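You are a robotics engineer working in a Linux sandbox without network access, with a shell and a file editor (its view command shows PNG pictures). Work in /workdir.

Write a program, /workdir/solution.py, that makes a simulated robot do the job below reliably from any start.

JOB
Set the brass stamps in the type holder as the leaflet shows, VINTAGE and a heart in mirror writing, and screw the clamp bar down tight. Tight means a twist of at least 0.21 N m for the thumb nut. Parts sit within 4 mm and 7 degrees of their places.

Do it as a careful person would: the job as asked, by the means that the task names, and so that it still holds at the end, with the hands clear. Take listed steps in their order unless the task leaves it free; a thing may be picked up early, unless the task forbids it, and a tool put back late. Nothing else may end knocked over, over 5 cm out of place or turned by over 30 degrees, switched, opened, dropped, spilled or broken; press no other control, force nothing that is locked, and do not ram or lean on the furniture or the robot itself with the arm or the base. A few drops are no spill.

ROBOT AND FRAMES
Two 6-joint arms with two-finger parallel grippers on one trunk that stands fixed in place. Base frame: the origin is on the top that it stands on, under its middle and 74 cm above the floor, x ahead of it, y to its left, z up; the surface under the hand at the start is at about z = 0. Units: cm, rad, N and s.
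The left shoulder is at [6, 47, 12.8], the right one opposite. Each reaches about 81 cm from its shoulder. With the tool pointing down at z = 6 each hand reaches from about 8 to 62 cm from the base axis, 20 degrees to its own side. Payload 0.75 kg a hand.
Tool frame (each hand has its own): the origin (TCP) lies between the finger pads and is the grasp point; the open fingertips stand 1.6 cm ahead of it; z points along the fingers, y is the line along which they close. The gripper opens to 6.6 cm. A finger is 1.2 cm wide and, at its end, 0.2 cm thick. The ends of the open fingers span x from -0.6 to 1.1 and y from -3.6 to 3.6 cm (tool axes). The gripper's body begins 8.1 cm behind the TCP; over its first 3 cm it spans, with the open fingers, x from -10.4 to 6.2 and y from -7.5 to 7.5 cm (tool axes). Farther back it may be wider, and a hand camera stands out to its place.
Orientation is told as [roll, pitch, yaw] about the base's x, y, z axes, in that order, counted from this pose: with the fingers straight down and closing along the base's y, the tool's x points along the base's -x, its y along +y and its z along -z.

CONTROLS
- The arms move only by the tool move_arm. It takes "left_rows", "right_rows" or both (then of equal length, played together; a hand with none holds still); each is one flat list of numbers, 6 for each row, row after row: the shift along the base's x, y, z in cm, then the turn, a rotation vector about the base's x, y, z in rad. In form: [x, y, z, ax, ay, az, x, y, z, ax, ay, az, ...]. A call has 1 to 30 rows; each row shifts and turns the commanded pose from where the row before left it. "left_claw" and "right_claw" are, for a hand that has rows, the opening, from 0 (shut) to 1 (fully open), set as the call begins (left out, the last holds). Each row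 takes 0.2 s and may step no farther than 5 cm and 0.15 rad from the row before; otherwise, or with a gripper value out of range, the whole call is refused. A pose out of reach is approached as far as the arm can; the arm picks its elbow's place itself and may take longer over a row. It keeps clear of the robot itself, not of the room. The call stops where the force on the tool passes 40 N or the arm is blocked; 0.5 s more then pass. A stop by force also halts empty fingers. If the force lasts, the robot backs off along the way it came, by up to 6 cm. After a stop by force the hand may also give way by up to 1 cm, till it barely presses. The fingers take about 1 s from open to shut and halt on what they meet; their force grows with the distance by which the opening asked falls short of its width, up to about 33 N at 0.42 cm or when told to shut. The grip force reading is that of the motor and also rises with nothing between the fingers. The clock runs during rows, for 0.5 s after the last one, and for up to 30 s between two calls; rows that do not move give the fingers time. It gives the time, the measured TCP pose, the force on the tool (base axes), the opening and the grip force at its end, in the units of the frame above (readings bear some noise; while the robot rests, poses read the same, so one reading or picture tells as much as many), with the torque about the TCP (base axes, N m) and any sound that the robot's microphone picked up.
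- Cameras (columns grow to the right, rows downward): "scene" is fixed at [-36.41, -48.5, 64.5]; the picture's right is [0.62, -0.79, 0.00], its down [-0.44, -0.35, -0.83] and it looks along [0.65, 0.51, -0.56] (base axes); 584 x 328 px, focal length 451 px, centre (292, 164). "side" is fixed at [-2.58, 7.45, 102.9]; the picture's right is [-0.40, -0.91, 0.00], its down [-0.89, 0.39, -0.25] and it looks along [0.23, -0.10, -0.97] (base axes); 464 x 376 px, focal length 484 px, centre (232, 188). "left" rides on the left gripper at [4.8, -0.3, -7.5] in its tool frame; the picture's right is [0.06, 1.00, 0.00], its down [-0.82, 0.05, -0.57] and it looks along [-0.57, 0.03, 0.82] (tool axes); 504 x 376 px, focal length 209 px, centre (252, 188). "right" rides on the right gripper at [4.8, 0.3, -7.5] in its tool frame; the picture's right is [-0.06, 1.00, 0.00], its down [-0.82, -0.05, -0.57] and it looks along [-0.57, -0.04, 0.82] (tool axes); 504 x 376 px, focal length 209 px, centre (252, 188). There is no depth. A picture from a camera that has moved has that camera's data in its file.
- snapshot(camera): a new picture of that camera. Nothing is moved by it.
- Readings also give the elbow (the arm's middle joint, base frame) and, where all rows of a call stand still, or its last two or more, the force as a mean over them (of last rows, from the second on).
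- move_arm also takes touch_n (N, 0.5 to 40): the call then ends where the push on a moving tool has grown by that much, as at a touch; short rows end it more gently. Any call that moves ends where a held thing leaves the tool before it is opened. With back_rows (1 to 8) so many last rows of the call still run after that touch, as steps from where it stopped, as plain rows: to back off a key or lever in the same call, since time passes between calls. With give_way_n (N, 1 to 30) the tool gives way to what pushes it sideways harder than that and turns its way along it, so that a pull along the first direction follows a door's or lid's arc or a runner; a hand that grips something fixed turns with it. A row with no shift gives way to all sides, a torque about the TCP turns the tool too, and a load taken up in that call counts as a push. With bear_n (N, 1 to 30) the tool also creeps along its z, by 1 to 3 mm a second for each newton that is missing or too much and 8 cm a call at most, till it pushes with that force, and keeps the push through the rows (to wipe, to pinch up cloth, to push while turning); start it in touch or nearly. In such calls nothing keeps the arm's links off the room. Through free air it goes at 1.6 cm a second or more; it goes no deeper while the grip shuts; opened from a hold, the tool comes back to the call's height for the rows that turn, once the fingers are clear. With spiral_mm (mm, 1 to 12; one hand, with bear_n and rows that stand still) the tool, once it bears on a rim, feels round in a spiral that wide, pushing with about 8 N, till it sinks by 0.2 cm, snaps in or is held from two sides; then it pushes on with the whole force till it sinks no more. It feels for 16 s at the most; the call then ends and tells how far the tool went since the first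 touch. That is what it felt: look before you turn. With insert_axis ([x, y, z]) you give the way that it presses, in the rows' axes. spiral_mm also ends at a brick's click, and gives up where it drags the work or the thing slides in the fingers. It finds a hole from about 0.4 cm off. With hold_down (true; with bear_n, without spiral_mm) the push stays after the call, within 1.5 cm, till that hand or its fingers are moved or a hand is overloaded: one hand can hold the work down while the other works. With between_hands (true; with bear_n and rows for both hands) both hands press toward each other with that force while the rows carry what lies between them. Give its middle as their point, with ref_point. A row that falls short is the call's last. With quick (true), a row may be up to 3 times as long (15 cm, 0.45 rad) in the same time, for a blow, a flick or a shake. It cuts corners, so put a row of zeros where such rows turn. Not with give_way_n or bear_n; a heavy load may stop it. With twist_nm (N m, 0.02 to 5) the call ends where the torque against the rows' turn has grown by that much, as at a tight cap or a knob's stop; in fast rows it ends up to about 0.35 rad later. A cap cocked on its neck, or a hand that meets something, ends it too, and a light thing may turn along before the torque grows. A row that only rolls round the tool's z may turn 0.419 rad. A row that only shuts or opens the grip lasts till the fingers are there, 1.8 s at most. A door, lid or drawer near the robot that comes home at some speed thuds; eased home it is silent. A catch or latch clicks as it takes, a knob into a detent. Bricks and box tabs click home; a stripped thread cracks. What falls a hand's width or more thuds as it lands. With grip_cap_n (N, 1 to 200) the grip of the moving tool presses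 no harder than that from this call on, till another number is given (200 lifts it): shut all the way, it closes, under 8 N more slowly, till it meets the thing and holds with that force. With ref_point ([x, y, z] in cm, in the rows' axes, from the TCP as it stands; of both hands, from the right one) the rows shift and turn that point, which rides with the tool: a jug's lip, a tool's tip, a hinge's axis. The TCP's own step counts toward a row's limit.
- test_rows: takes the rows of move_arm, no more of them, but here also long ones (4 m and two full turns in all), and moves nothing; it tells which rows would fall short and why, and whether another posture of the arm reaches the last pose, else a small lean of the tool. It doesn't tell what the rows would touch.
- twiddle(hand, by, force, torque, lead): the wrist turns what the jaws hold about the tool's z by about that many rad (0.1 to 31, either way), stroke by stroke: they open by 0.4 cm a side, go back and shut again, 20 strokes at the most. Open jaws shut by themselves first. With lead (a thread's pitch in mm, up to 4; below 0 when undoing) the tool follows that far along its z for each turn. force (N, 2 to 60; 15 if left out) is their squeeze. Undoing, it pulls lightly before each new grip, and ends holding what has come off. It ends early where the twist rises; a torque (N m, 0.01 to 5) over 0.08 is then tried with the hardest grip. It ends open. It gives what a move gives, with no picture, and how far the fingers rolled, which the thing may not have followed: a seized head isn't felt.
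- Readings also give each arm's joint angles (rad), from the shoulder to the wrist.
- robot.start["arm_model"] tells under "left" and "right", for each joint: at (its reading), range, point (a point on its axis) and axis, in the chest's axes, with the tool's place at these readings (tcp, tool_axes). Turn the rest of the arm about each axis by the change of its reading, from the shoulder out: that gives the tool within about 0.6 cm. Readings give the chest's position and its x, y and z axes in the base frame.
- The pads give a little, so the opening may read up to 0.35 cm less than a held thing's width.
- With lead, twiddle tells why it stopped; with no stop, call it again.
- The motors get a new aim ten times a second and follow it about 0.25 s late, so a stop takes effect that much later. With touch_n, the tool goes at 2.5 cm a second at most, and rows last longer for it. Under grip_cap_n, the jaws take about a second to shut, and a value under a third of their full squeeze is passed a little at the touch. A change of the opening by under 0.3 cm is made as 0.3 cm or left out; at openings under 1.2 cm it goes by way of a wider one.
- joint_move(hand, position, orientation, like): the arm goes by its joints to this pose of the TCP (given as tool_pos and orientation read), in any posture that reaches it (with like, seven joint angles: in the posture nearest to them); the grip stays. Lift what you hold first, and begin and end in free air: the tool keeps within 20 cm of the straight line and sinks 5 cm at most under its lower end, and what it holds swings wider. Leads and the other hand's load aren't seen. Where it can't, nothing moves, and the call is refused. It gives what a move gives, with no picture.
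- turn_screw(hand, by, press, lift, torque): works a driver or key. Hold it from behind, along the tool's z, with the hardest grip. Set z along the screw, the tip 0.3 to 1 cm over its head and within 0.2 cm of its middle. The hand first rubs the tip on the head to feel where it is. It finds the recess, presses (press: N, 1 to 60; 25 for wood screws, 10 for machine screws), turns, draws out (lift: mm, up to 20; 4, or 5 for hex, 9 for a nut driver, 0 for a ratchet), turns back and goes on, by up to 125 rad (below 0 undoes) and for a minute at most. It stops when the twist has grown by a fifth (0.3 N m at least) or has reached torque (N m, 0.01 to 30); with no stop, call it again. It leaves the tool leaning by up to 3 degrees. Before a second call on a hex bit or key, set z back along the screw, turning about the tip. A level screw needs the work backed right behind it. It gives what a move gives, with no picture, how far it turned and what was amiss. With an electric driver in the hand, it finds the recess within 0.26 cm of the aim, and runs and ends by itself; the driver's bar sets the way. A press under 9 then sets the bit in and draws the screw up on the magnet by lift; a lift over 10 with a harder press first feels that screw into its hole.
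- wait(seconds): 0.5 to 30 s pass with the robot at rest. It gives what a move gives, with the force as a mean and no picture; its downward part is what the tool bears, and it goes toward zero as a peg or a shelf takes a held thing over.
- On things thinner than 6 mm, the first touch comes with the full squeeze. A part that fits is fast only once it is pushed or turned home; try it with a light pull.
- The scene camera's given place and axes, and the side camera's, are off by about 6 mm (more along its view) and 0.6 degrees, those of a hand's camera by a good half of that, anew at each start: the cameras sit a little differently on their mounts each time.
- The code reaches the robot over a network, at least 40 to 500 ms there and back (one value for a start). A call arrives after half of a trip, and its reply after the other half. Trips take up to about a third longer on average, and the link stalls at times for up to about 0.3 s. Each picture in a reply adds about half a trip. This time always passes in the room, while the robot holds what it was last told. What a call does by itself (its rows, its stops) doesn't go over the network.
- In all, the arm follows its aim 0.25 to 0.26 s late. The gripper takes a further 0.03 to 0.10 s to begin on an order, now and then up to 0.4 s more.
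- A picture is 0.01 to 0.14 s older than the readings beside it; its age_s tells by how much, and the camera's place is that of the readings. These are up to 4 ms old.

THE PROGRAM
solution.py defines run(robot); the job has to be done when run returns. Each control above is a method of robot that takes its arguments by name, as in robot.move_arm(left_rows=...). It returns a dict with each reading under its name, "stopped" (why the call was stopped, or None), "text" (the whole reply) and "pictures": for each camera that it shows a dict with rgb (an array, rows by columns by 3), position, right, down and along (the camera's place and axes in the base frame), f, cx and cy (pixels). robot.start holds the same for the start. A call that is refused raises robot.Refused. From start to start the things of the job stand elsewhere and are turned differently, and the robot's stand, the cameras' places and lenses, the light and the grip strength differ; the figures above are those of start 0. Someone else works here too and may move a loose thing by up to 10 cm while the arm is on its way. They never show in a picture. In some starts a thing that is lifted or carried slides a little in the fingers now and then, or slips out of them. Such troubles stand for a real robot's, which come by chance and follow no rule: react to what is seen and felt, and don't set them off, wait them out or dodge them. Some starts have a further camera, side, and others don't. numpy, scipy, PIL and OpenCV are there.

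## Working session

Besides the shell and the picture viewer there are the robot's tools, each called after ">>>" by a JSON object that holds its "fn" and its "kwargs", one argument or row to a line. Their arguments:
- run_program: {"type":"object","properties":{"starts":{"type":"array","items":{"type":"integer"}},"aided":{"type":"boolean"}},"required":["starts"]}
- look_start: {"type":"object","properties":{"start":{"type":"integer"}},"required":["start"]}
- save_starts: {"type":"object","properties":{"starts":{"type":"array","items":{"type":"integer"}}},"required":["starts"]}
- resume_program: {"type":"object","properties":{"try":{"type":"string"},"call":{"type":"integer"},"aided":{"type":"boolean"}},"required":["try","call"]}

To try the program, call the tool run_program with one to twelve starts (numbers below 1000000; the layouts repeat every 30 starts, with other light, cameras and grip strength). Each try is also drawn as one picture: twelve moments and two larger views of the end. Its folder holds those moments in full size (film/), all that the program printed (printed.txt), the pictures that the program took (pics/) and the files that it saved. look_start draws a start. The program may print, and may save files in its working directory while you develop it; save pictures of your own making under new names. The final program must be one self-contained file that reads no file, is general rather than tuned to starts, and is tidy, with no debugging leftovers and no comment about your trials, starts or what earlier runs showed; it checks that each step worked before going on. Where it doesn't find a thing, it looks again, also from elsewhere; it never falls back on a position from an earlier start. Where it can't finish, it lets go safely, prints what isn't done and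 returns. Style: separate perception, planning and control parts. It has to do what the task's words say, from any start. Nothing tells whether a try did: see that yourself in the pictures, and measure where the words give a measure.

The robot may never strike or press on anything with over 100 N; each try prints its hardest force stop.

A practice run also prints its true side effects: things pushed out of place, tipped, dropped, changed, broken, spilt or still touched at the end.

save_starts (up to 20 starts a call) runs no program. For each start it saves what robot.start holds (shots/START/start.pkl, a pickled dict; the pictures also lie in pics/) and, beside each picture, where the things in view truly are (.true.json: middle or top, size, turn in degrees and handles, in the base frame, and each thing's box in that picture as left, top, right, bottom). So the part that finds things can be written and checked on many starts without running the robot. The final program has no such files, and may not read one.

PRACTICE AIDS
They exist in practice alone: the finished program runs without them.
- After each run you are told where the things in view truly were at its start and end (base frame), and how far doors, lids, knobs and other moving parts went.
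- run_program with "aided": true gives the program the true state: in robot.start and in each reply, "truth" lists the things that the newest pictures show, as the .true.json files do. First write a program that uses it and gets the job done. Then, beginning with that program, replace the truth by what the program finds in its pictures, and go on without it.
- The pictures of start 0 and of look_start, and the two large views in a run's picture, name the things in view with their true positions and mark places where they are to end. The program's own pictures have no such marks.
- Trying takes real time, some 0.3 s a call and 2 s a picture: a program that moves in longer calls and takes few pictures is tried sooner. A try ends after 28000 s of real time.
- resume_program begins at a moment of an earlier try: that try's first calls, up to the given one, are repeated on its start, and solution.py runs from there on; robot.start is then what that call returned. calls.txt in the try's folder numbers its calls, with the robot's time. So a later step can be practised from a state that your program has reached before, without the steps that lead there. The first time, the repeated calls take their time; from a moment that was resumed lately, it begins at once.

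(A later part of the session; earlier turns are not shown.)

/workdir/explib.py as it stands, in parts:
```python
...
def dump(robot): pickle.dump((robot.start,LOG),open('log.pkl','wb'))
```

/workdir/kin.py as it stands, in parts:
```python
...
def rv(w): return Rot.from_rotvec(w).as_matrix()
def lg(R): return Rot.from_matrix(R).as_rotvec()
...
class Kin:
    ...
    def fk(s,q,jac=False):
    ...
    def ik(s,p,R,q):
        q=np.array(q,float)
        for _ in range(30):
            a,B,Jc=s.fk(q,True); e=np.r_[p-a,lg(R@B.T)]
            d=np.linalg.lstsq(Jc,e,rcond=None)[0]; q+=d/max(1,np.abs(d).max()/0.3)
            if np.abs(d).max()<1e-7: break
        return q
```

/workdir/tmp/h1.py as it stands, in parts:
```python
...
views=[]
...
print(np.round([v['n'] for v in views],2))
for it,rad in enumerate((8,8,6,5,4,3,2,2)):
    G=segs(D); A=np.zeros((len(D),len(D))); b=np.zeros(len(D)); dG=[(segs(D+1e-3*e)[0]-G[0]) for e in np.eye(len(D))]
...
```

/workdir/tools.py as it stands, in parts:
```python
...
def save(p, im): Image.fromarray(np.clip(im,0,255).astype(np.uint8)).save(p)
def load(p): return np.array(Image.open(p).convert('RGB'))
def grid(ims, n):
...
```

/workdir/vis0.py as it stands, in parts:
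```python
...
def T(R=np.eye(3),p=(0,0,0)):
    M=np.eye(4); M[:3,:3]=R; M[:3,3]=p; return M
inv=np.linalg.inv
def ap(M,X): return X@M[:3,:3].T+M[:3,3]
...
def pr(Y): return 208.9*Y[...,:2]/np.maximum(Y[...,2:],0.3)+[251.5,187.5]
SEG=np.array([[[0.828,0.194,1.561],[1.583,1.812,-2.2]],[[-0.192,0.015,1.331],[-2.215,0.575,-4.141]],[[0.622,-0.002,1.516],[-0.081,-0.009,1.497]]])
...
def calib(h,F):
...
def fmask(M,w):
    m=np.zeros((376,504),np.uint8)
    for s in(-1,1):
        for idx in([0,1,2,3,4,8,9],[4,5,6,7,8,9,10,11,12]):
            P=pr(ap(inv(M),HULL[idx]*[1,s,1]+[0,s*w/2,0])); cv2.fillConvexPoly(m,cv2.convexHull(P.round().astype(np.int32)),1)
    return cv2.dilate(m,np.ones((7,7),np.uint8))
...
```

View /workdir/tmp/a.png

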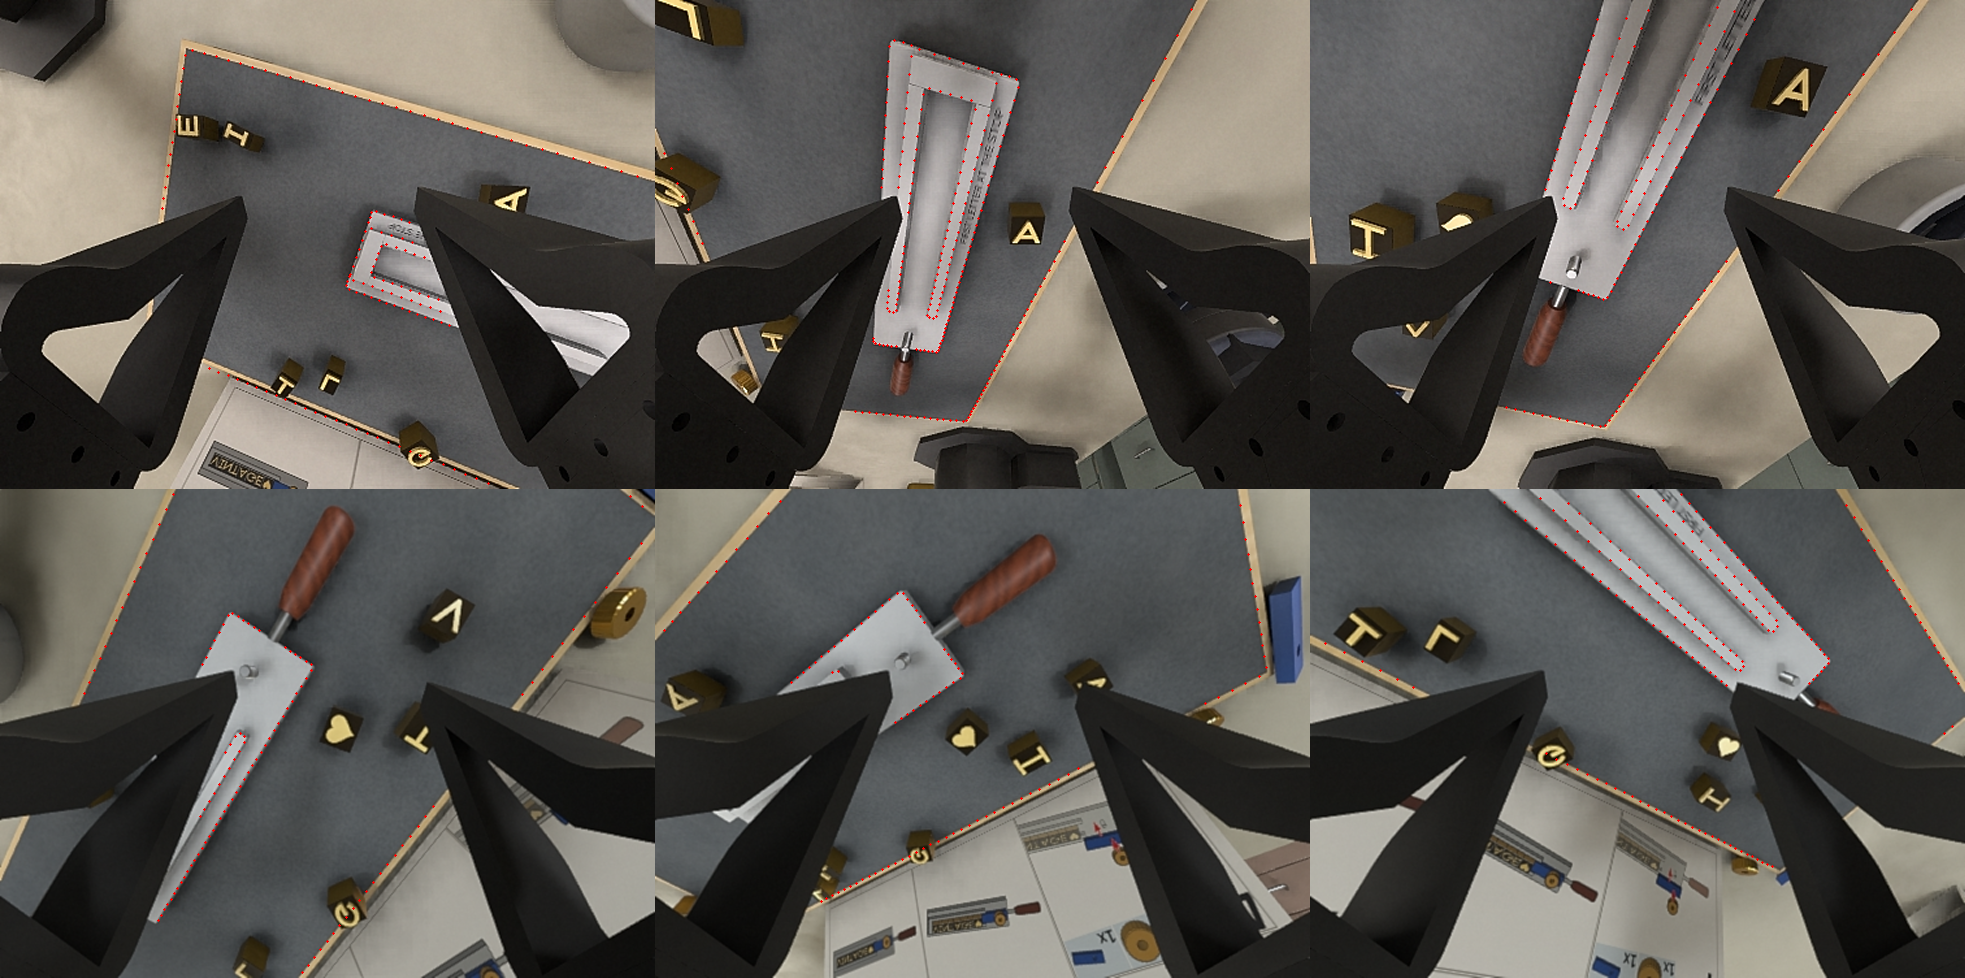

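```bash
cd /workdir; sed -i 's/(8,8,6,5,4,3,2,2)/(8,8,6,5,4,3,2,2,2,2,2,2,2,2)/' tmp/h1.py; python3 tmp/h1.py | tail -1; cat > tmp/e1.py <<'EOF'
import sys; sys.path.insert(0,'/workdir')
from vis0 import *
V=pickle.load(open('tmp/views.pkl','rb'))
for run,h in(('004_start0','right'),('004_start10','left')):
    print(run,h)
    for v in V:
        if v['run']==run and v['h']==h:
            sd=np.sqrt(np.diag(inv(v['J'].T@v['J'])))*0.3
            print(np.round(v['Tt'][:3,3],0),np.array(v['rd'][h+'_joint angles'])[J].round(2),'mm',(v['c'][:3]*10).round(1),'deg',np.degrees(v['c'][3:]).round(1),'sd',(sd[:3]*10).max().round(1),round(v['n'],2))
EOF
python3 tmp/e1.py
```

```text
2 {'x0': -7.97, 'x1': 16.392, 'hw': 3.184, 'zp': 1.347, 'ri': 1.281, 'ro': 2.005, 'zr': 2.297, 'rx0': -1.663, 'sx': 15.014, 'mi': 0.598, 'zm': -0.0} 0.9859484006844808
004_start0 right
[ 17. -12.  13.] [1.16 0.29 1.54 0.19 1.65 0.75] mm [ 8.4 -3.3 -1.9] deg [-3.2  1.1 -3. ] sd 0.2 0.8
[19. -3.  9.] [ 1.32  0.4   1.47 -0.06  1.26  0.22] mm [ 5.  -6.  -2.7] deg [-1.5 -0.3 -3.5] sd 0.1 0.96
[ 17. -12.   9.] [1.11 0.28 1.7  0.28 1.41 0.82] mm [ 4.6 -4.2 -2.1] deg [-3.3  1.4 -2.9] sd 0.2 0.77
[18. -7.  9.] [ 1.29  0.32  1.61 -0.02  1.29  0.79] mm [ 5.8 -3.5 -2.1] deg [-1.5 -0.9 -3.3] sd 0.1 0.99
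[ 20. -14.  14.] [ 1.18 -0.01  1.88  0.    1.18  0.39] mm [ 3.2 -4.5 -2.6] deg [-1.7  0.4 -3.6] sd 0.1 0.99
[21.  2.  9.] [ 1.28  0.76  0.87 -0.03  1.68  1.87] mm [ 4.4 -4.3 -2.8] deg [-2.2 -1.1 -3.8] sd 0.1 1.0
[19. -5. 11.] [ 1.25  0.28  1.6   0.04  1.2  -0.76] mm [ 3.6 -4.1 -2.9] deg [-2.1  0.4 -3.2] sd 0.1 0.99
[ 25. -15.   8.] [ 1.05  0.23  1.76 -0.03  1.28 -1.34] mm [ 3.2 -4.6 -1.1] deg [-2.1  0.1 -3.5] sd 0.1 0.99
[18. -6. 11.] [ 1.26  0.26  1.64  0.04  1.21 -0.71] mm [ 4.  -4.  -2.2] deg [-2.1  0.3 -3.6] sd 0.1 0.97
[23.  0.  8.] [ 1.24  0.95  0.59 -0.02  1.99 -0.37] mm [ 4.3 -5.1 -1.1] deg [-1.9 -0.9 -3.7] sd 0.3 0.98
[23.  3.  8.] [ 1.28  0.44  1.48 -0.15  0.89 -2.48] mm [ 4.6 -4.2 -4.6] deg [-1.5  0.9 -3.6] sd 0.2 1.0
[26. -4. 13.] [ 1.14  0.35  1.41 -0.04  1.26 -2.83] mm [ 2.9 -4.7 -2.7] deg [-2.1  0.5 -3.5] sd 0.1 0.99
[ 23. -10.  11.] [ 1.2   0.32  1.53 -0.14  1.44 -1.1 ] mm [ 3.7 -4.2 -1. ] deg [-1.9 -0.6 -4. ] sd 0.1 0.98
[ 21. -15.  13.] [ 1.08  0.07  1.83  0.13  1.31 -2.88] mm [ 2.6 -3.1 -0.8] deg [-2.9  0.4 -3.1] sd 0.2 0.94
[ 24. -13.  14.] [ 1.16  0.2   1.61 -0.17  1.48 -0.56] mm [ 4.  -4.3 -0.4] deg [-1.6 -0.6 -3.9] sd 0.1 0.96
[ 19. -10.  11.] [1.16 0.23 1.66 0.14 1.35 1.  ] mm [-13.3 -22.5 -23.5] deg [-2.3 -6.4 -3.6] sd 0.2 0.95
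[19.  5. 10.] [ 1.32  0.75  0.85 -0.01  1.61 -0.81] mm [ 4.4 -4.5 -2.3] deg [-2.  -0.5 -3.6] sd 0.1 1.0
[18. -3. 10.] [ 1.31  0.35  1.52 -0.04  1.22  0.67] mm [ 4.9 -4.8 -3.1] deg [-1.7 -0.3 -3.8] sd 0.1 1.0
[ 25. -15.  14.] [ 1.03  0.27  1.55  0.    1.62 -0.57] mm [ 3.  -4.3  0.2] deg [-2.5 -0.5 -3.3] sd 0.1 0.98
[19. -5. 11.] [1.24 0.47 1.3  0.1  1.6  0.53] mm [ 7.  -2.7 -1.9] deg [-2.8  0.9 -3.8] sd 0.1 0.81
[19. -7. 12.] [1.1  0.36 1.5  0.35 1.45 1.38] mm [ 2.5 -4.4 -2.1] deg [-3.2  0.1 -2.8] sd 0.1 1.0
[19. -3. 11.] [ 1.32  0.38  1.45 -0.08  1.32  0.76] mm [ 4.2 21.1 71.1] deg [-2.  12.9 -3.5] sd 0.5 0.81
004_start10 left
[25. -2. 13.] [ 1.25  0.65  0.96 -0.16  1.57 -1.2 ] mm [-0.8  0.1  1.8] deg [-0.7  0.5  3.5] sd 0.1 0.97
[20.  9. 10.] [1.15 0.22 1.71 0.16 1.2  0.84] mm [-1.4 -0.4  1.3] deg [0.1 0.7 3.8] sd 0.1 0.97
[26.  7. 13.] [ 1.06  0.64  1.01  0.09  1.9  -0.05] mm [-1.   0.2  1.8] deg [ 0.7 -0.6  3.3] sd 0.1 1.0
[ 22. -10.  13.] [1.24 0.7  0.88 0.18 1.29 2.64] mm [-0.8 -0.7  2.2] deg [0.  1.4 3.5] sd 0.1 1.0
[19.  9. 14.] [ 1.24 -0.01  1.92  0.01  0.94  2.75] mm [ 2.8  0.6 -1.3] deg [0.  3.2 3.6] sd 0.2 0.82
[25. 12. 14.] [ 1.1   0.18  1.65 -0.06  1.32 -0.2 ] mm [-1.4  0.1  1.4] deg [-0.6  0.4  3.7] sd 0.1 0.98
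[18.  5. 12.] [1.25 0.3  1.56 0.09 1.25 2.39] mm [-1.5 -1.7  1.8] deg [0.1 0.7 3.8] sd 0.1 0.99
[25.  5. 15.] [1.14 0.4  1.29 0.   1.47 0.32] mm [-0.9  0.1  1.4] deg [-0.4  0.5  3.6] sd 0.1 1.0
[23. 10. 14.] [1.12 0.24 1.56 0.06 1.42 0.4 ] mm [-1.5  0.2  1.6] deg [-0.2  0.3  3.6] sd 0.1 0.99
[27.  8. 14.] [0.96 0.17 1.68 0.29 1.11 2.2 ] mm [-0.7 -0.9  1.8] deg [0.3 1.5 3.6] sd 0.1 0.99
[24.  1.  9.] [1.2  0.46 1.4  0.01 1.19 1.15] mm [-0.8 -0.6  1.4] deg [-0.3  0.5  3.7] sd 0.1 1.0
[22.  8. 10.] [ 1.2   0.29  1.61 -0.03  1.3   2.59] mm [-0.3  0.1 -2. ] deg [0.8 1.4 5.6] sd 0.2 0.76
[23.  6. 12.] [1.12 0.58 1.1  0.1  1.82 0.16] mm [-1.2  0.3  2.1] deg [ 0.5 -0.5  3.3] sd 0.1 0.99
[19. 14. 14.] [1.18 0.09 1.75 0.02 1.41 0.44] mm [-1.2  1.1  1. ] deg [-0.3 -0.2  3.7] sd 0.2 0.99
[21.  1.  8.] [ 1.26  0.6   1.19 -0.01  1.51  1.22] mm [-0.8 -1.4  1.7] deg [ 0.1 -0.1  3.7] sd 0.1 1.0
[20.  8.  8.] [1.16 0.32 1.64 0.14 1.24 0.84] mm [-1.9 -0.4  0.6] deg [0.  0.4 3.6] sd 0.3 0.99
[25.  7. 13.] [ 1.15  0.34  1.44 -0.06  1.41  0.06] mm [-1.   0.2  1.5] deg [-0.5  0.1  3.4] sd 0.1 1.0
[18. 14. 13.] [ 1.18 -0.05  2.    0.1   1.05  2.55] mm [ 4.2 -1.1  0.4] deg [0.4 3.4 3.8] sd 0.2 0.84
[18. -8. 13.] [1.24 0.67 0.93 0.35 1.43 1.61] mm [ 3.  -1.   1.7] deg [0.7 3.2 2.9] sd 0.2 0.84
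[19.  1.  9.] [ 1.34  0.48  1.37 -0.1   1.3   2.49] mm [-0.6 -0.1  1.5] deg [-0.1  0.   3.9] sd 0.1 1.0
[17. -8.  9.] [1.25 0.86 0.71 0.36 1.61 1.46] mm [-2.1  0.8  3. ] deg [0.8 1.  2.9] sd 0.2 0.99
[26.  9. 13.] [1.04 0.4  1.36 0.08 1.54 2.82] mm [-0.7 -0.1  1.6] deg [0.7 0.1 3.6] sd 0.2 0.98
```

```bash
cd /workdir; cat > tmp/e2.py <<'EOF'
import sys; sys.path.insert(0,'/workdir')
from vis0 import *
V=pickle.load(open('tmp/views.pkl','rb'))
S0=pickle.load(open('shots/0/start.pkl','rb'))
def basis(K,v,mode):
    h=v['h']; q=np.array(v['rd'][h+'_joint angles'])[J]; p,R,Jc=K.fk(q,True); B=[Jc]
    if 'c' in mode: # tool-frame rotation about fingertip
        B.append(np.vstack([np.zeros((3,3)),R]))
    if 't' in mode: B.append(np.vstack([R,np.zeros((3,3))])*10)
    if 'g' in mode:
        # gravity moment per joint ~ vertical speed of a point near the wrist
        pt=p-R[:,2]*12; lev=(Jc[:3]+np.cross(Jc[3:].T,pt-p).T)[2]
        B.append((Jc*lev/40)[:,1:5])
    if 's' in mode: B.append(Jc*(q-q0))
    if 'w' in mode: B.append(np.vstack([np.eye(3),np.zeros((3,3))])*10)
    if 'f' in mode:
        tau=Jc.T@np.r_[np.array(v['rd'][h+'_wrist_force'])/100,v['rd'][h+'_torque']]; B.append((Jc*tau)[:,:3])
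    return np.hstack(B)
for mode in('','c','g','w','cg','cw','cgw','cgwt','cgwf','cgws'):
  print('mode',mode)
  for run in('004_start0','004_start10'):
    for h in('right','left'):
        K=Kin(S0,h); W=[v for v in V if v['run']==run and v['h']==h and v['n']>0.93 and np.abs(v['c'][:3]).max()<1.2]
        q0=np.mean([np.array(v['rd'][h+'_joint angles'])[J] for v in W],0)
        sc=np.array([1/.03]*3+[1/.002]*3)
        A=np.vstack([basis(K,v,mode)*sc[:,None] for v in W]); b=np.concatenate([v['c']*sc for v in W]); n=A.shape[1]
        x=least_squares(lambda x:np.r_[A@x-b,x/0.05],np.zeros(n),loss='soft_l1').x
        r=((A@x-b).reshape(-1,6)/sc); print('  ',len(W),'mm',(r[:,:3].std(0)*10).round(2),'deg',np.degrees(r[:,3:].std(0)).round(2),np.degrees(x).round(1) if mode in('','cgw','g') else '')
EOF
python3 tmp/e2.py
```

```text
mode 
   17 mm [0.57 0.68 0.44] deg [0.25 0.23 0.16] [-0.4  0.8 -0.8 -0.7  1.9  3.4]
   18 mm [0.47 0.86 1.38] deg [0.38 0.17 0.26] [-0.1  0.6 -0.5 -1.2  1.3  3.1]
   17 mm [0.27 1.03 1.49] deg [0.31 0.51 0.16] [ 0.  -0.  -0.3  0.2  0.1  0.3]
   18 mm [0.43 0.68 0.33] deg [0.21 0.17 0.14] [-0.1 -0.2  0.   0.5  0.1  3.5]
mode c
   17 mm [0.56 0.7  0.45] deg [0.14 0.15 0.15] 
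   18 mm [0.48 0.96 1.41] deg [0.29 0.12 0.26] 
   17 mm [0.28 1.05 1.5 ] deg [0.25 0.42 0.17] 
   18 mm [0.43 0.67 0.35] deg [0.14 0.15 0.14] 
mode g
   17 mm [0.54 0.64 0.38] deg [0.24 0.23 0.16] [-0.4  1.1 -1.1 -0.7  1.9  3.4  0.3 -0.4  0.3 -1.4]
   18 mm [0.47 0.87 1.25] deg [0.38 0.18 0.26] [-0.1  1.  -0.3 -1.2  1.3  3.1  0.3  0.2 -0.  -0.7]
   17 mm [0.29 1.05 1.46] deg [0.3  0.51 0.16] [ 0.  -0.   0.3  0.2  0.2  0.3 -0.   0.8 -0.1  0.4]
   18 mm [0.34 0.63 0.3 ] deg [0.22 0.16 0.14] [-0.1 -0.1 -0.   0.5  0.1  3.5  0.  -0.   2.9  1.8]
mode w
   17 mm [0.51 0.58 0.39] deg [0.25 0.23 0.16] 
   18 mm [0.45 0.42 1.25] deg [0.38 0.18 0.25] 
   17 mm [0.26 0.97 1.55] deg [0.31 0.51 0.16] 
   18 mm [0.45 0.65 0.29] deg [0.21 0.17 0.14] 
mode cg
   17 mm [0.53 0.66 0.38] deg [0.14 0.15 0.15] 
   18 mm [0.46 0.99 1.21] deg [0.26 0.13 0.27] 
   17 mm [0.3  1.1  1.51] deg [0.24 0.43 0.17] 
   18 mm [0.33 0.63 0.28] deg [0.12 0.13 0.14] 
mode cw
   17 mm [0.49 0.59 0.39] deg [0.14 0.15 0.15] 
   18 mm [0.46 0.41 1.24] deg [0.27 0.14 0.26] 
   17 mm [0.26 0.95 1.59] deg [0.25 0.43 0.17] 
   18 mm [0.45 0.65 0.29] deg [0.14 0.15 0.14] 
mode cgw
   17 mm [0.47 0.58 0.39] deg [0.14 0.15 0.15] [-0.1  0.5 -0.6 -0.8  1.8  1.9 -0.1 -0.2  1.7 -0.  -0.3  1.3 -0.1  1.1  0.8 -0.1]
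   18 mm [0.47 0.39 1.23] deg [0.26 0.14 0.26] [ 0.2 -0.1  0.6 -1.2  1.   1.7  0.1 -0.3 -1.7 -0.2  0.1  1.3  1.   2.2 -1.4  0.5]
   17 mm [0.29 0.96 1.53] deg [0.23 0.43 0.17] [ 0.2 -0.4  0.8  0.1  0.2  0.3 -0.2 -0.2  0.2 -0.2  1.1  0.6  0.5  0.8  0.8  0. ]
   18 mm [0.35 0.61 0.28] deg [0.12 0.13 0.13] [-0.1 -0.3  0.3  0.5  0.4  1.8  0.1 -0.2 -1.7 -0.   0.6  3.3  1.9  0.3 -0.2 -0.7]
mode cgwt
   17 mm [0.46 0.55 0.39] deg [0.14 0.15 0.15] 
   18 mm [0.44 0.41 1.23] deg [0.25 0.14 0.26] 
   17 mm [0.23 0.89 1.52] deg [0.21 0.43 0.17] 
   18 mm [0.32 0.57 0.28] deg [0.12 0.13 0.13] 
mode cgwf
   17 mm [0.44 0.58 0.36] deg [0.14 0.15 0.15] 
   18 mm [0.43 0.35 1.19] deg [0.26 0.14 0.26] 
   17 mm [0.3  0.96 1.2 ] deg [0.18 0.42 0.17] 
   18 mm [0.34 0.59 0.26] deg [0.12 0.13 0.13] 
mode cgws
   17 mm [0.45 0.6  0.36] deg [0.13 0.15 0.14] 
   18 mm [0.49 0.36 1.16] deg [0.26 0.15 0.21] 
   17 mm [0.28 0.76 0.56] deg [0.11 0.37 0.17] 
   18 mm [0.3  0.51 0.26] deg [0.12 0.13 0.1 ] 
```

```bash
cd /workdir
cat > tmp/g1.py <<'EOF'
import sys; sys.path.insert(0,'/workdir')
from vis0 import *
V=pickle.load(open('tmp/views.pkl','rb')); k=0; items={}
for run in('004_start0','004_start10'):
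    S,L=pickle.load(open(f'runs/{run}/log.pkl','rb')); TT=[t for t in S['truth'] if 'stamp' in t['name']]
    for h in('right','left'):
        for r in L:
            if r['tag']=='view' and r['hand']==h:
                v=V[k]; k+=1
                if v['n']<0.93 or np.abs(v['c'][:3]).max()>1.2: continue
                C=T(rv(v['c'][3:])@v['Tt'][:3,:3],v['Tt'][:3,3]+v['c'][:3])@v['M']; fm=fmask(v['M'],6.6)
                for t in TT:
                    O=T(rv([0,0,np.radians(t['yaw'])]),[*t['centre'][:2],1.12+2.3]); g=(np.arange(160)-79.5)/50
                    X=np.stack(np.broadcast_arrays(g[None,:],-g[:,None],0*g[None,:]),-1); Y=ap(inv(C)@O,X); P=pr(Y).astype(np.float32)
                    if Y[...,2].min()<2 or P.min()<0 or P[...,0].max()>503 or P[...,1].max()>375 or cv2.remap(fm,P,None,0)[25:-25,25:-25].any(): continue
                    area=abs(np.linalg.det([P[80,100]-P[80,60],P[100,80]-P[60,80]]))
                    items.setdefault(t['name'],[]).append((area,cv2.remap(r['pictures'][h]['rgb'],P,None,cv2.INTER_CUBIC)))
ims=[]
for n in items:
    a=sorted(items[n],key=lambda x:-x[0]); print(n,len(a),[round(np.sqrt(x[0])/0.8,1) for x in a[:6]])
for j in range(6):
    for n in items:
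        a=sorted(items[n],key=lambda x:-x[0]); ims.append(a[min(j,len(a)-1)][1])
save('tmp/a.png',up(grid(ims,10),1.2)); pickle.dump(items,open('tmp/glyphs.pkl','wb'))
EOF
python3 tmp/g1.py | sed 's/np.float[0-9]*//g'
```

```text
letter v stamp 23 [(16.0), (15.2), (13.5), (13.4), (13.2), (12.7)]
letter a stamp 31 [(20.0), (18.4), (18.2), (17.5), (17.2), (16.1)]
heart stamp 30 [(19.6), (14.8), (12.4), (12.1), (12.0), (11.9)]
letter l stamp 27 [(18.1), (17.4), (17.2), (15.9), (15.6), (13.9)]
letter h stamp 27 [(15.8), (15.1), (13.7), (10.1), (9.7), (9.5)]
letter g stamp 22 [(17.7), (14.6), (13.4), (11.8), (11.5), (10.8)]
letter t stamp 34 [(22.6), (18.8), (16.9), (16.6), (15.8), (13.7)]
letter e stamp 19 [(15.2), (15.0), (14.9), (14.0), (13.4), (13.2)]
letter i stamp 11 [(14.5), (14.2), (13.9), (11.9), (10.9), (8.7)]
letter n stamp 7 [(16.4), (15.4), (14.1), (12.2), (12.1), (6.5)]
```

View /workdir/tmp/a.png

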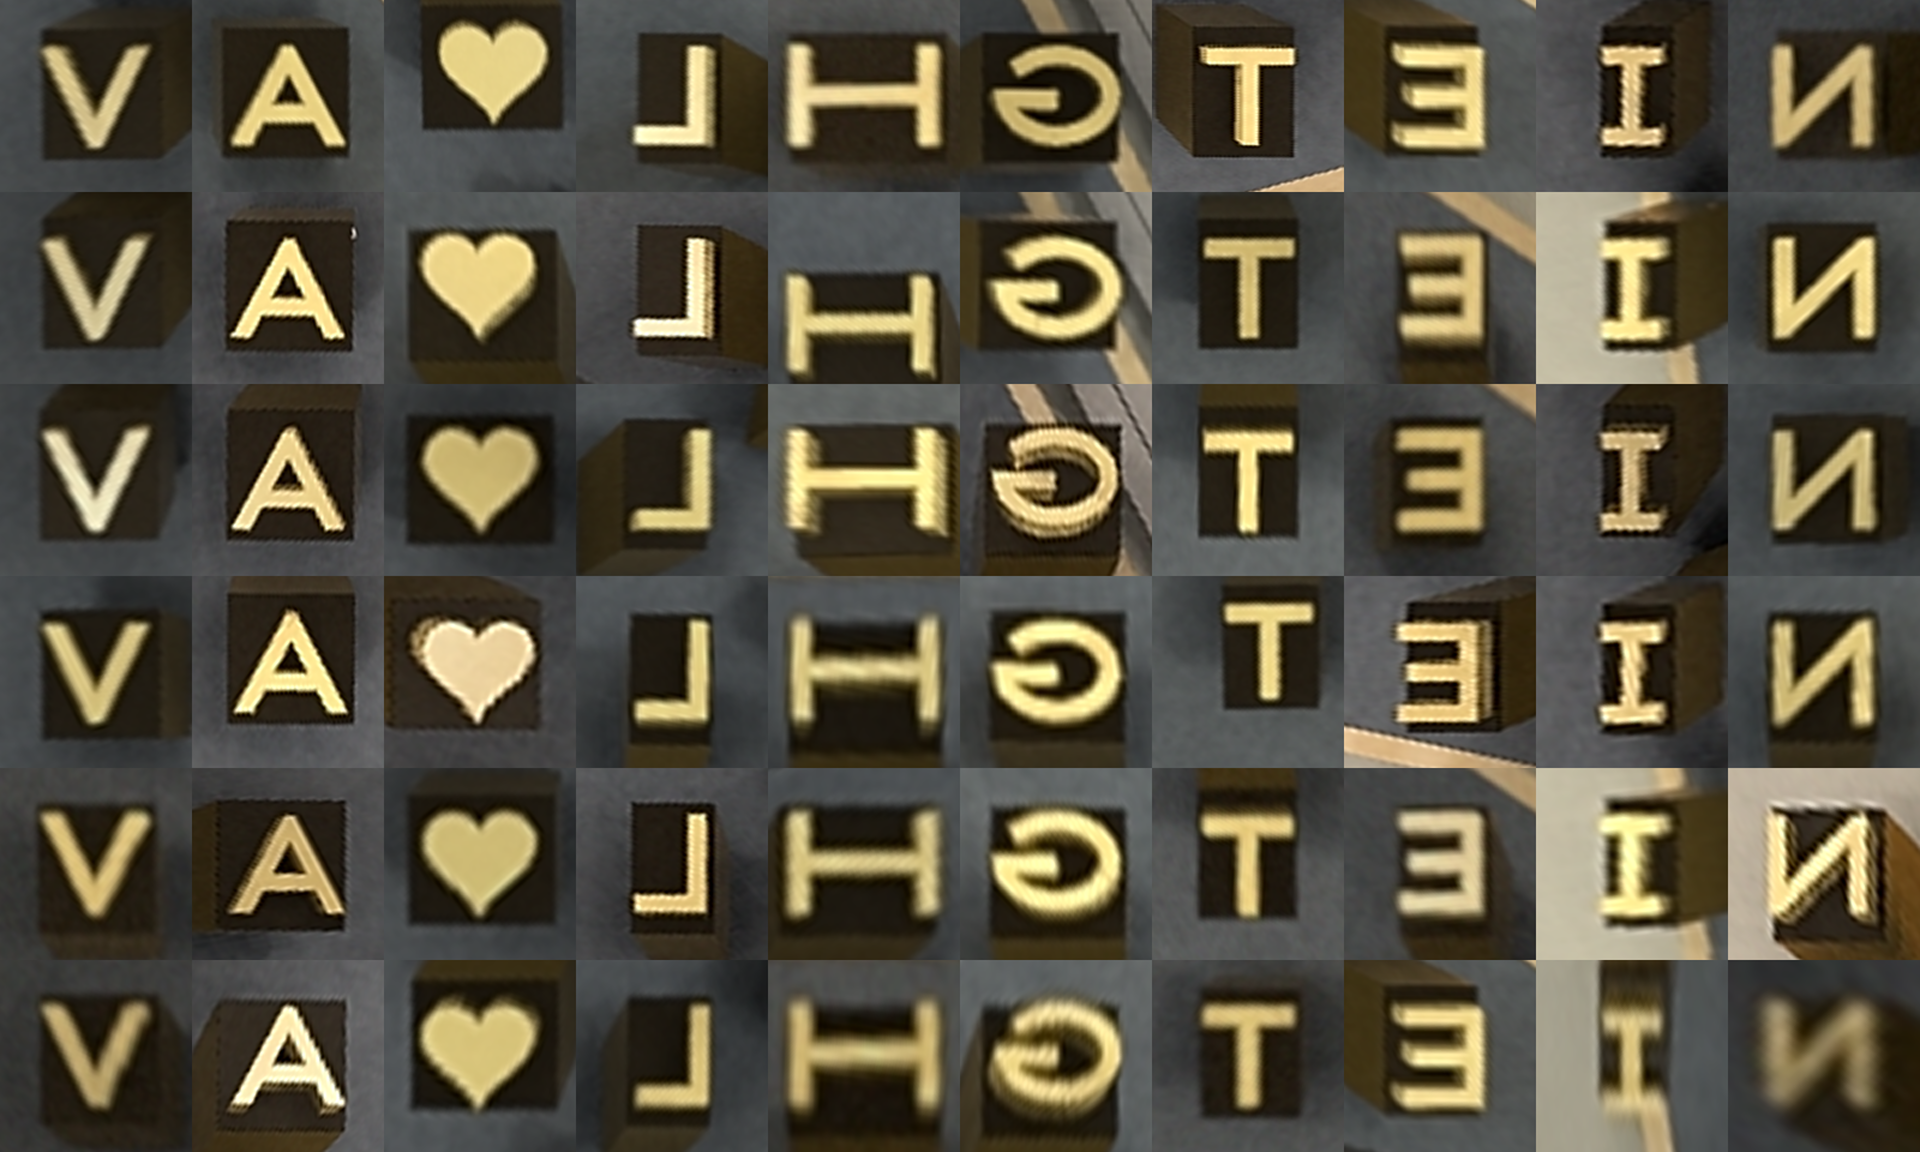

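```bash
cd /workdir; cat > tmp/c1.py <<'EOF'
import sys; sys.path.insert(0,'/workdir')
from vis0 import *
ims=[]
for s,h in((4,'left'),(8,'right'),(20,'right'),(1,'left'),(9,'right'),(23,'right'),(12,'right'),(15,'right')):
    im=load(f'shots/{s}/pics/000_{h}.png'); a=cv2.GaussianBlur(im.astype(np.float32),(0,0),0.7)+8
    w=np.log(a[...,0]/a[...,2]); 
    m=np.median(a[5:100,200:300].reshape(-1,3),0); print(s,h,m,np.log(m[0]/m[2]),np.log(m[1]/np.sqrt(m[0]*m[2])))
    w-=np.log(m[0]/m[2])
    ims+=[im[:200],cv2.applyColorMap(np.clip((w+0.3)/1.8*255,0,255).astype(np.uint8),cv2.COLORMAP_TURBO)[:200,:,::-1]]
save('tmp/a.png',grid(ims,4))
S0=pickle.load(open('shots/0/start.pkl','rb'))
for run in('004_start0','004_start10'):
    S,L=pickle.load(open(f'runs/{run}/log.pkl','rb'))
    for h in('left','right'):
        K=Kin(S,h); E=[];Sg=[];Q=[]; qp=None
        for r in L:
            if 'cmd' in r and r['cmd'][0]==h:
                _,p,R=r['cmd']; q=np.array(r[h+'_joint angles'])[J]; qc=K.ik(p,R,q)
                if qp is not None and r['tag'] is None:
                    qb=K.ik(p+(qp[0]-p)*0.1,rv(lg(qp[1]@R.T)*0.1)@R,q); d=qc-qb
                    E.append(q-qc); Sg.append(np.where(np.abs(d)>0.004,np.sign(d),0)); Q.append(q)
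                qp=(p,R)
        E=np.array(E);Sg=np.array(Sg)
        print(run,h,'band',np.array([(np.median(E[Sg[:,j]<0,j])-np.median(E[Sg[:,j]>0,j]))/2 for j in range(6)])*1000,'bias',np.array([(np.median(E[Sg[:,j]<0,j])+np.median(E[Sg[:,j]>0,j]))/2 for j in range(6)]).round(3)*1000,'sd',np.array([E[Sg[:,j]>0,j].std() for j in range(6)]).round(4)*1000)
EOF
python3 tmp/c1.py
```

```text
4 left [97.074 93.789 90.412] 0.07109414 0.00111994
8 right [104.011 102.719 105.982] -0.018773928 -0.021880932
20 right [142.801 125.271 100.55 ] 0.3508002 0.04442139
1 left [105.692 105.851 103.493] 0.021027377 0.012023239
9 right [77.095 75.882 75.142] 0.025668118 -0.003025455
23 right [ 98.743 104.007 110.96 ] -0.11665065 -0.0063834847
12 right [64.787 70.307 71.23 ] -0.094807714 0.034355555
15 right [80.383 81.066 79.699] 0.008543489 0.012732756
004_start0 left band [ 4.81   9.337 13.001  7.533  4.365  3.935] bias [-5.  6.  1.  3.  5. -3.] sd [ 7.9 19.5  8.5 11.3 24.9 15.9]
004_start0 right band [ 3.889  9.523 11.28  11.592 -2.788  5.253] bias [-4. -2. 12.  4.  5. -6.] sd [ 5.9 10.7 18.9 13.5 19.1 11.6]
004_start10 left band [ 4.296 13.46  13.584 18.171  7.933 -2.228] bias [-1. -8. -1. -1. 19.  5.] sd [10.8 18.8 10.7 13.4 23.5 19.7]
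004_start10 right band [ 2.676 11.388 11.171  5.866  2.491  3.915] bias [ -5.   3.   1.   9.   8. -10.] sd [ 5.3 10.1 10.6 14.2 11.8 10.7]
```

View /workdir/tmp/a.png

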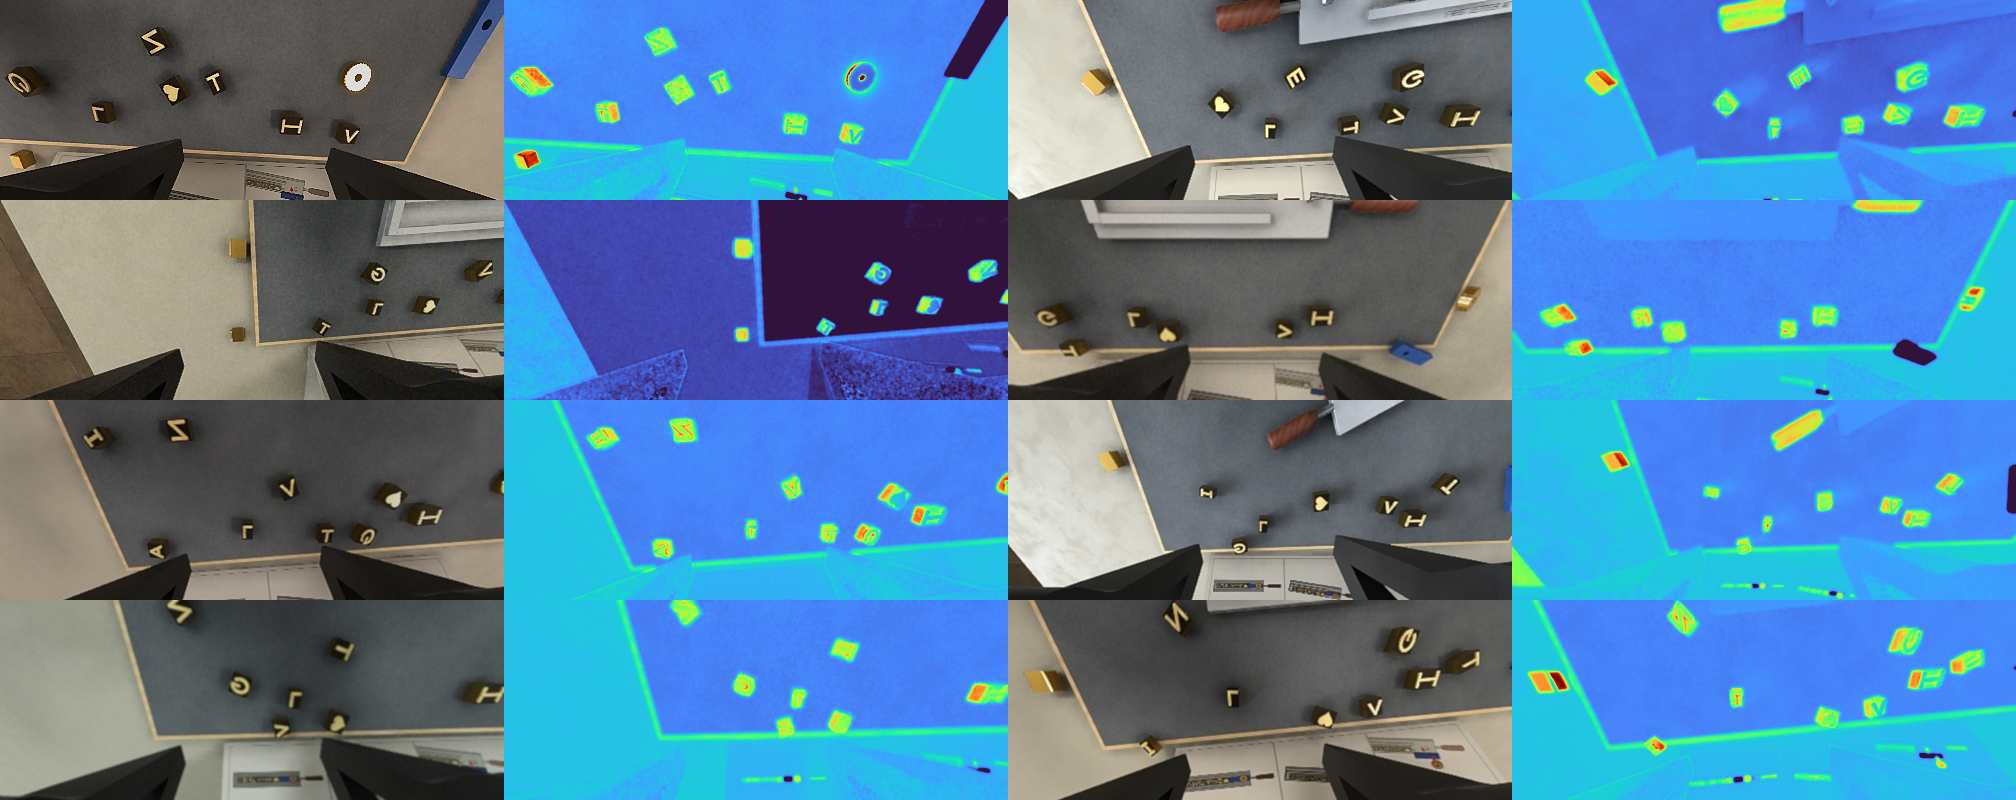

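```bash
cd /workdir; cat > tmp/db2.py <<'EOF'
import sys; sys.path.insert(0,'/workdir')
from vis0 import *
np.set_printoptions(precision=1)
S,L=pickle.load(open(f'runs/004_start10/log.pkl','rb'))
h='right'; K=Kin(S,h); qp=None
for r in L:
    if 'cmd' in r and r['cmd'][0]==h and r['tag'] is None:
        _,p,R=r['cmd']; q=np.array(r[h+'_joint angles'])[J]; qc=K.ik(p,R,q)
        if qp is not None and np.linalg.norm(p-qp[0])>0:
            n=int(max(1,np.ceil(np.linalg.norm(p-qp[0])/3),np.ceil(np.linalg.norm(lg(R@qp[1].T))/0.14)))
            qb=K.ik(p+(qp[0]-p)/n,rv(lg(qp[1]@R.T)/n)@R,q); d=qc-qb
            tau=K.fk(q,True)[2].T@np.r_[np.array(r[h+'_wrist_force'])/100,r[h+'_torque']]
            print('last',(d*1000).round().astype(int),'e',((q-qc)*1000).round().astype(int),'mm',(r[h+'_tool_pos']-p)*10,'tau',tau*10)
        qp=(p,R)
EOF
python3 tmp/db2.py
```

```text
last [-91 -49  64   0 -15 -91] e [ -2   1 -14   5  11   2] mm [1.  0.9 3.9] tau [  1.3  -1.2 -11.6   0.4  -6.1  -0.2]
last [-24 129 -41   1  -1 -26] e [ -5 -20  14  10   8  -6] mm [-4.9 -0.1  3.4] tau [-0.8  2.9 13.  -1.1  7.1  0.5]
last [  44 -108    0  -16   22   47] e [ -8   1 -11   9  11  -8] mm [0.3 0.1 3.1] tau [ 0.7 -2.7 -9.6  0.8 -4.6 -0.3]
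last [ 45  77 -79  -1   8   2] e [ -3 -15  20  -2  -5  -6] mm [-0.  -5.3  0.4] tau [ 0.6  2.9 12.3  0.6  6.5 -0.4]
last [ -47  -86   49   19   -2 -121] e [-2  5 -2  5  0  1] mm [ 0.1  1.1 -0.6] tau [ -1.   -2.7 -11.3   0.1  -5.1   0.5]
last [   2   78 -114   15   57  137] e [  3  -5  13 -20   5   1] mm [ 0.8 -5.1 -1.5] tau [ 1.1  2.9 12.6  0.1  8.7 -0.7]
last [ -10  -16   17   21   -4 -155] e [ -8  19 -14  25  25 -18] mm [-1.  -0.1 -3.6] tau [ -0.5   0.  -13.6   0.3  -9.    0.3]
last [ -56   -2   33  -38    9 -142] e [-12  20 -20  27  32 -16] mm [-0.8  0.2 -0.9] tau [ -0.9  -3.9 -12.6  -0.3  -6.7   0.5]
last [ 62  15 -36   6 -21 174] e [-16 -10  13  23  20 -34] mm [-1.3 -7.5  0.1] tau [-1.2  0.5  9.4 -1.7  6.6 -0.7]
last [  -9  133 -199   -5  152   60] e [ -6 -15  26  21  -4 -18] mm [-3.  -4.3  0. ] tau [-0.8  9.4 17.2  0.1  9.2 -0.2]
last [ -22  -13   21   71  -46 -194] e [  5  31 -33  -6  57   9] mm [-1.5 -1.  -8.2] tau [ -1.4   3.2 -12.4  -0.8  -8.5   0.4]
last [ -7  30 -59  25  38 124] e [ -1   1  12  13  -2 -23] mm [-2.4 -2.  -3.9] tau [-1.6  8.6 18.9 -0.3 14.3 -0.8]
last [-16 -44  67  33 -25 108] e [  6  19  -6 -12  -2  -8] mm [ 0.1  1.6 -6.9] tau [ -1.3   0.4 -14.3  -0.3 -10.8  -0.6]
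last [  -3  -23   35  -15  -32 -132] e [ -5  32 -36  23  39 -16] mm [-0.9  3.1 -1.9] tau [  1.6   2.  -11.7   0.7  -8.9   0.8]
last [-11 -20   4  -8  18 106] e [ -4  24 -26  23  20 -26] mm [-1.5  4.4 -1.6] tau [  3.3   0.5 -12.4   0.8  -9.2  -0.2]
last [  2 -10  21  24 -33 127] e [  3  13 -10  -9   9  -3] mm [ 1.1  0.6 -1.8] tau [-1.   1.8 -9.4 -0.9 -6.9 -0.5]
last [   8   26  -41   -7    1 -126] e [ -8  13 -12  19  26  -8] mm [-0.3 -2.5 -2.5] tau [ 1.1  4.8 15.   1.   9.8  0.3]
last [ -1 -27  37  -8 -17 140] e [  6  16  -6   8   1 -17] mm [-2.8  1.8 -4.9] tau [  2.    2.6 -12.3   0.5  -9.7  -0.4]
last [ -30   -4   -4  -26   47 -149] e [-2 19  0 23 15 -2] mm [-5.  -0.2 -5.8] tau [2.6 8.  8.4 1.8 0.1 0.7]
last [ 31  34 -37  14  -8 159] e [  1  -9  12   3   1 -14] mm [-2.2 -2.7  0.3] tau [ 1.1  2.1 13.4 -0.9  8.9 -0.6]
last [-20 -23  34  31 -26  98] e [ 13  11  -3 -14  -1   2] mm [-2.2  1.2 -4.4] tau [ -3.7   0.3 -13.8  -0.   -9.5  -0.9]
last [   9   -2    3  -26  -40 -130] e [  -9   61 -102   14   64  -15] mm [ 0.9  0.4 -4.7] tau [-0.7 -2.7 -5.4 -0.5 -5.9  0.3]
last [  6 -45  65  -6 -48 140] e [ -2  18  -5   6   2 -13] mm [-0.   1.  -6.1] tau [ -0.3  -0.8 -16.1  -1.  -10.6  -0.4]
last [  -3   13  -21    3    8 -143] e [ -3  10 -11  19  35  -6] mm [-3.9 -3.  -1.8] tau [-0.3  5.4 14.8  0.2  8.7  0.4]
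last [-11 -53  45  13  -5 121] e [ -5  12 -11  14  10 -23] mm [-0.4  1.4 -0.8] tau [ -3.3  -0.  -10.3  -1.6  -6.6  -0.8]
last [   5   88 -147    0   59 -128] e [ -5  22  12  10  -4 -10] mm [ -0.1  -0.9 -13.8] tau [ 0.5  8.4  3.  -0.3 -2.3 -0.6]
last [-127  -11    9    0    3  -70] e [ 6 -5 -5  9  6  2] mm [-0.6  3.   2.9] tau [  1.7  -0.8 -11.3   2.5  -7.2   0.7]
```

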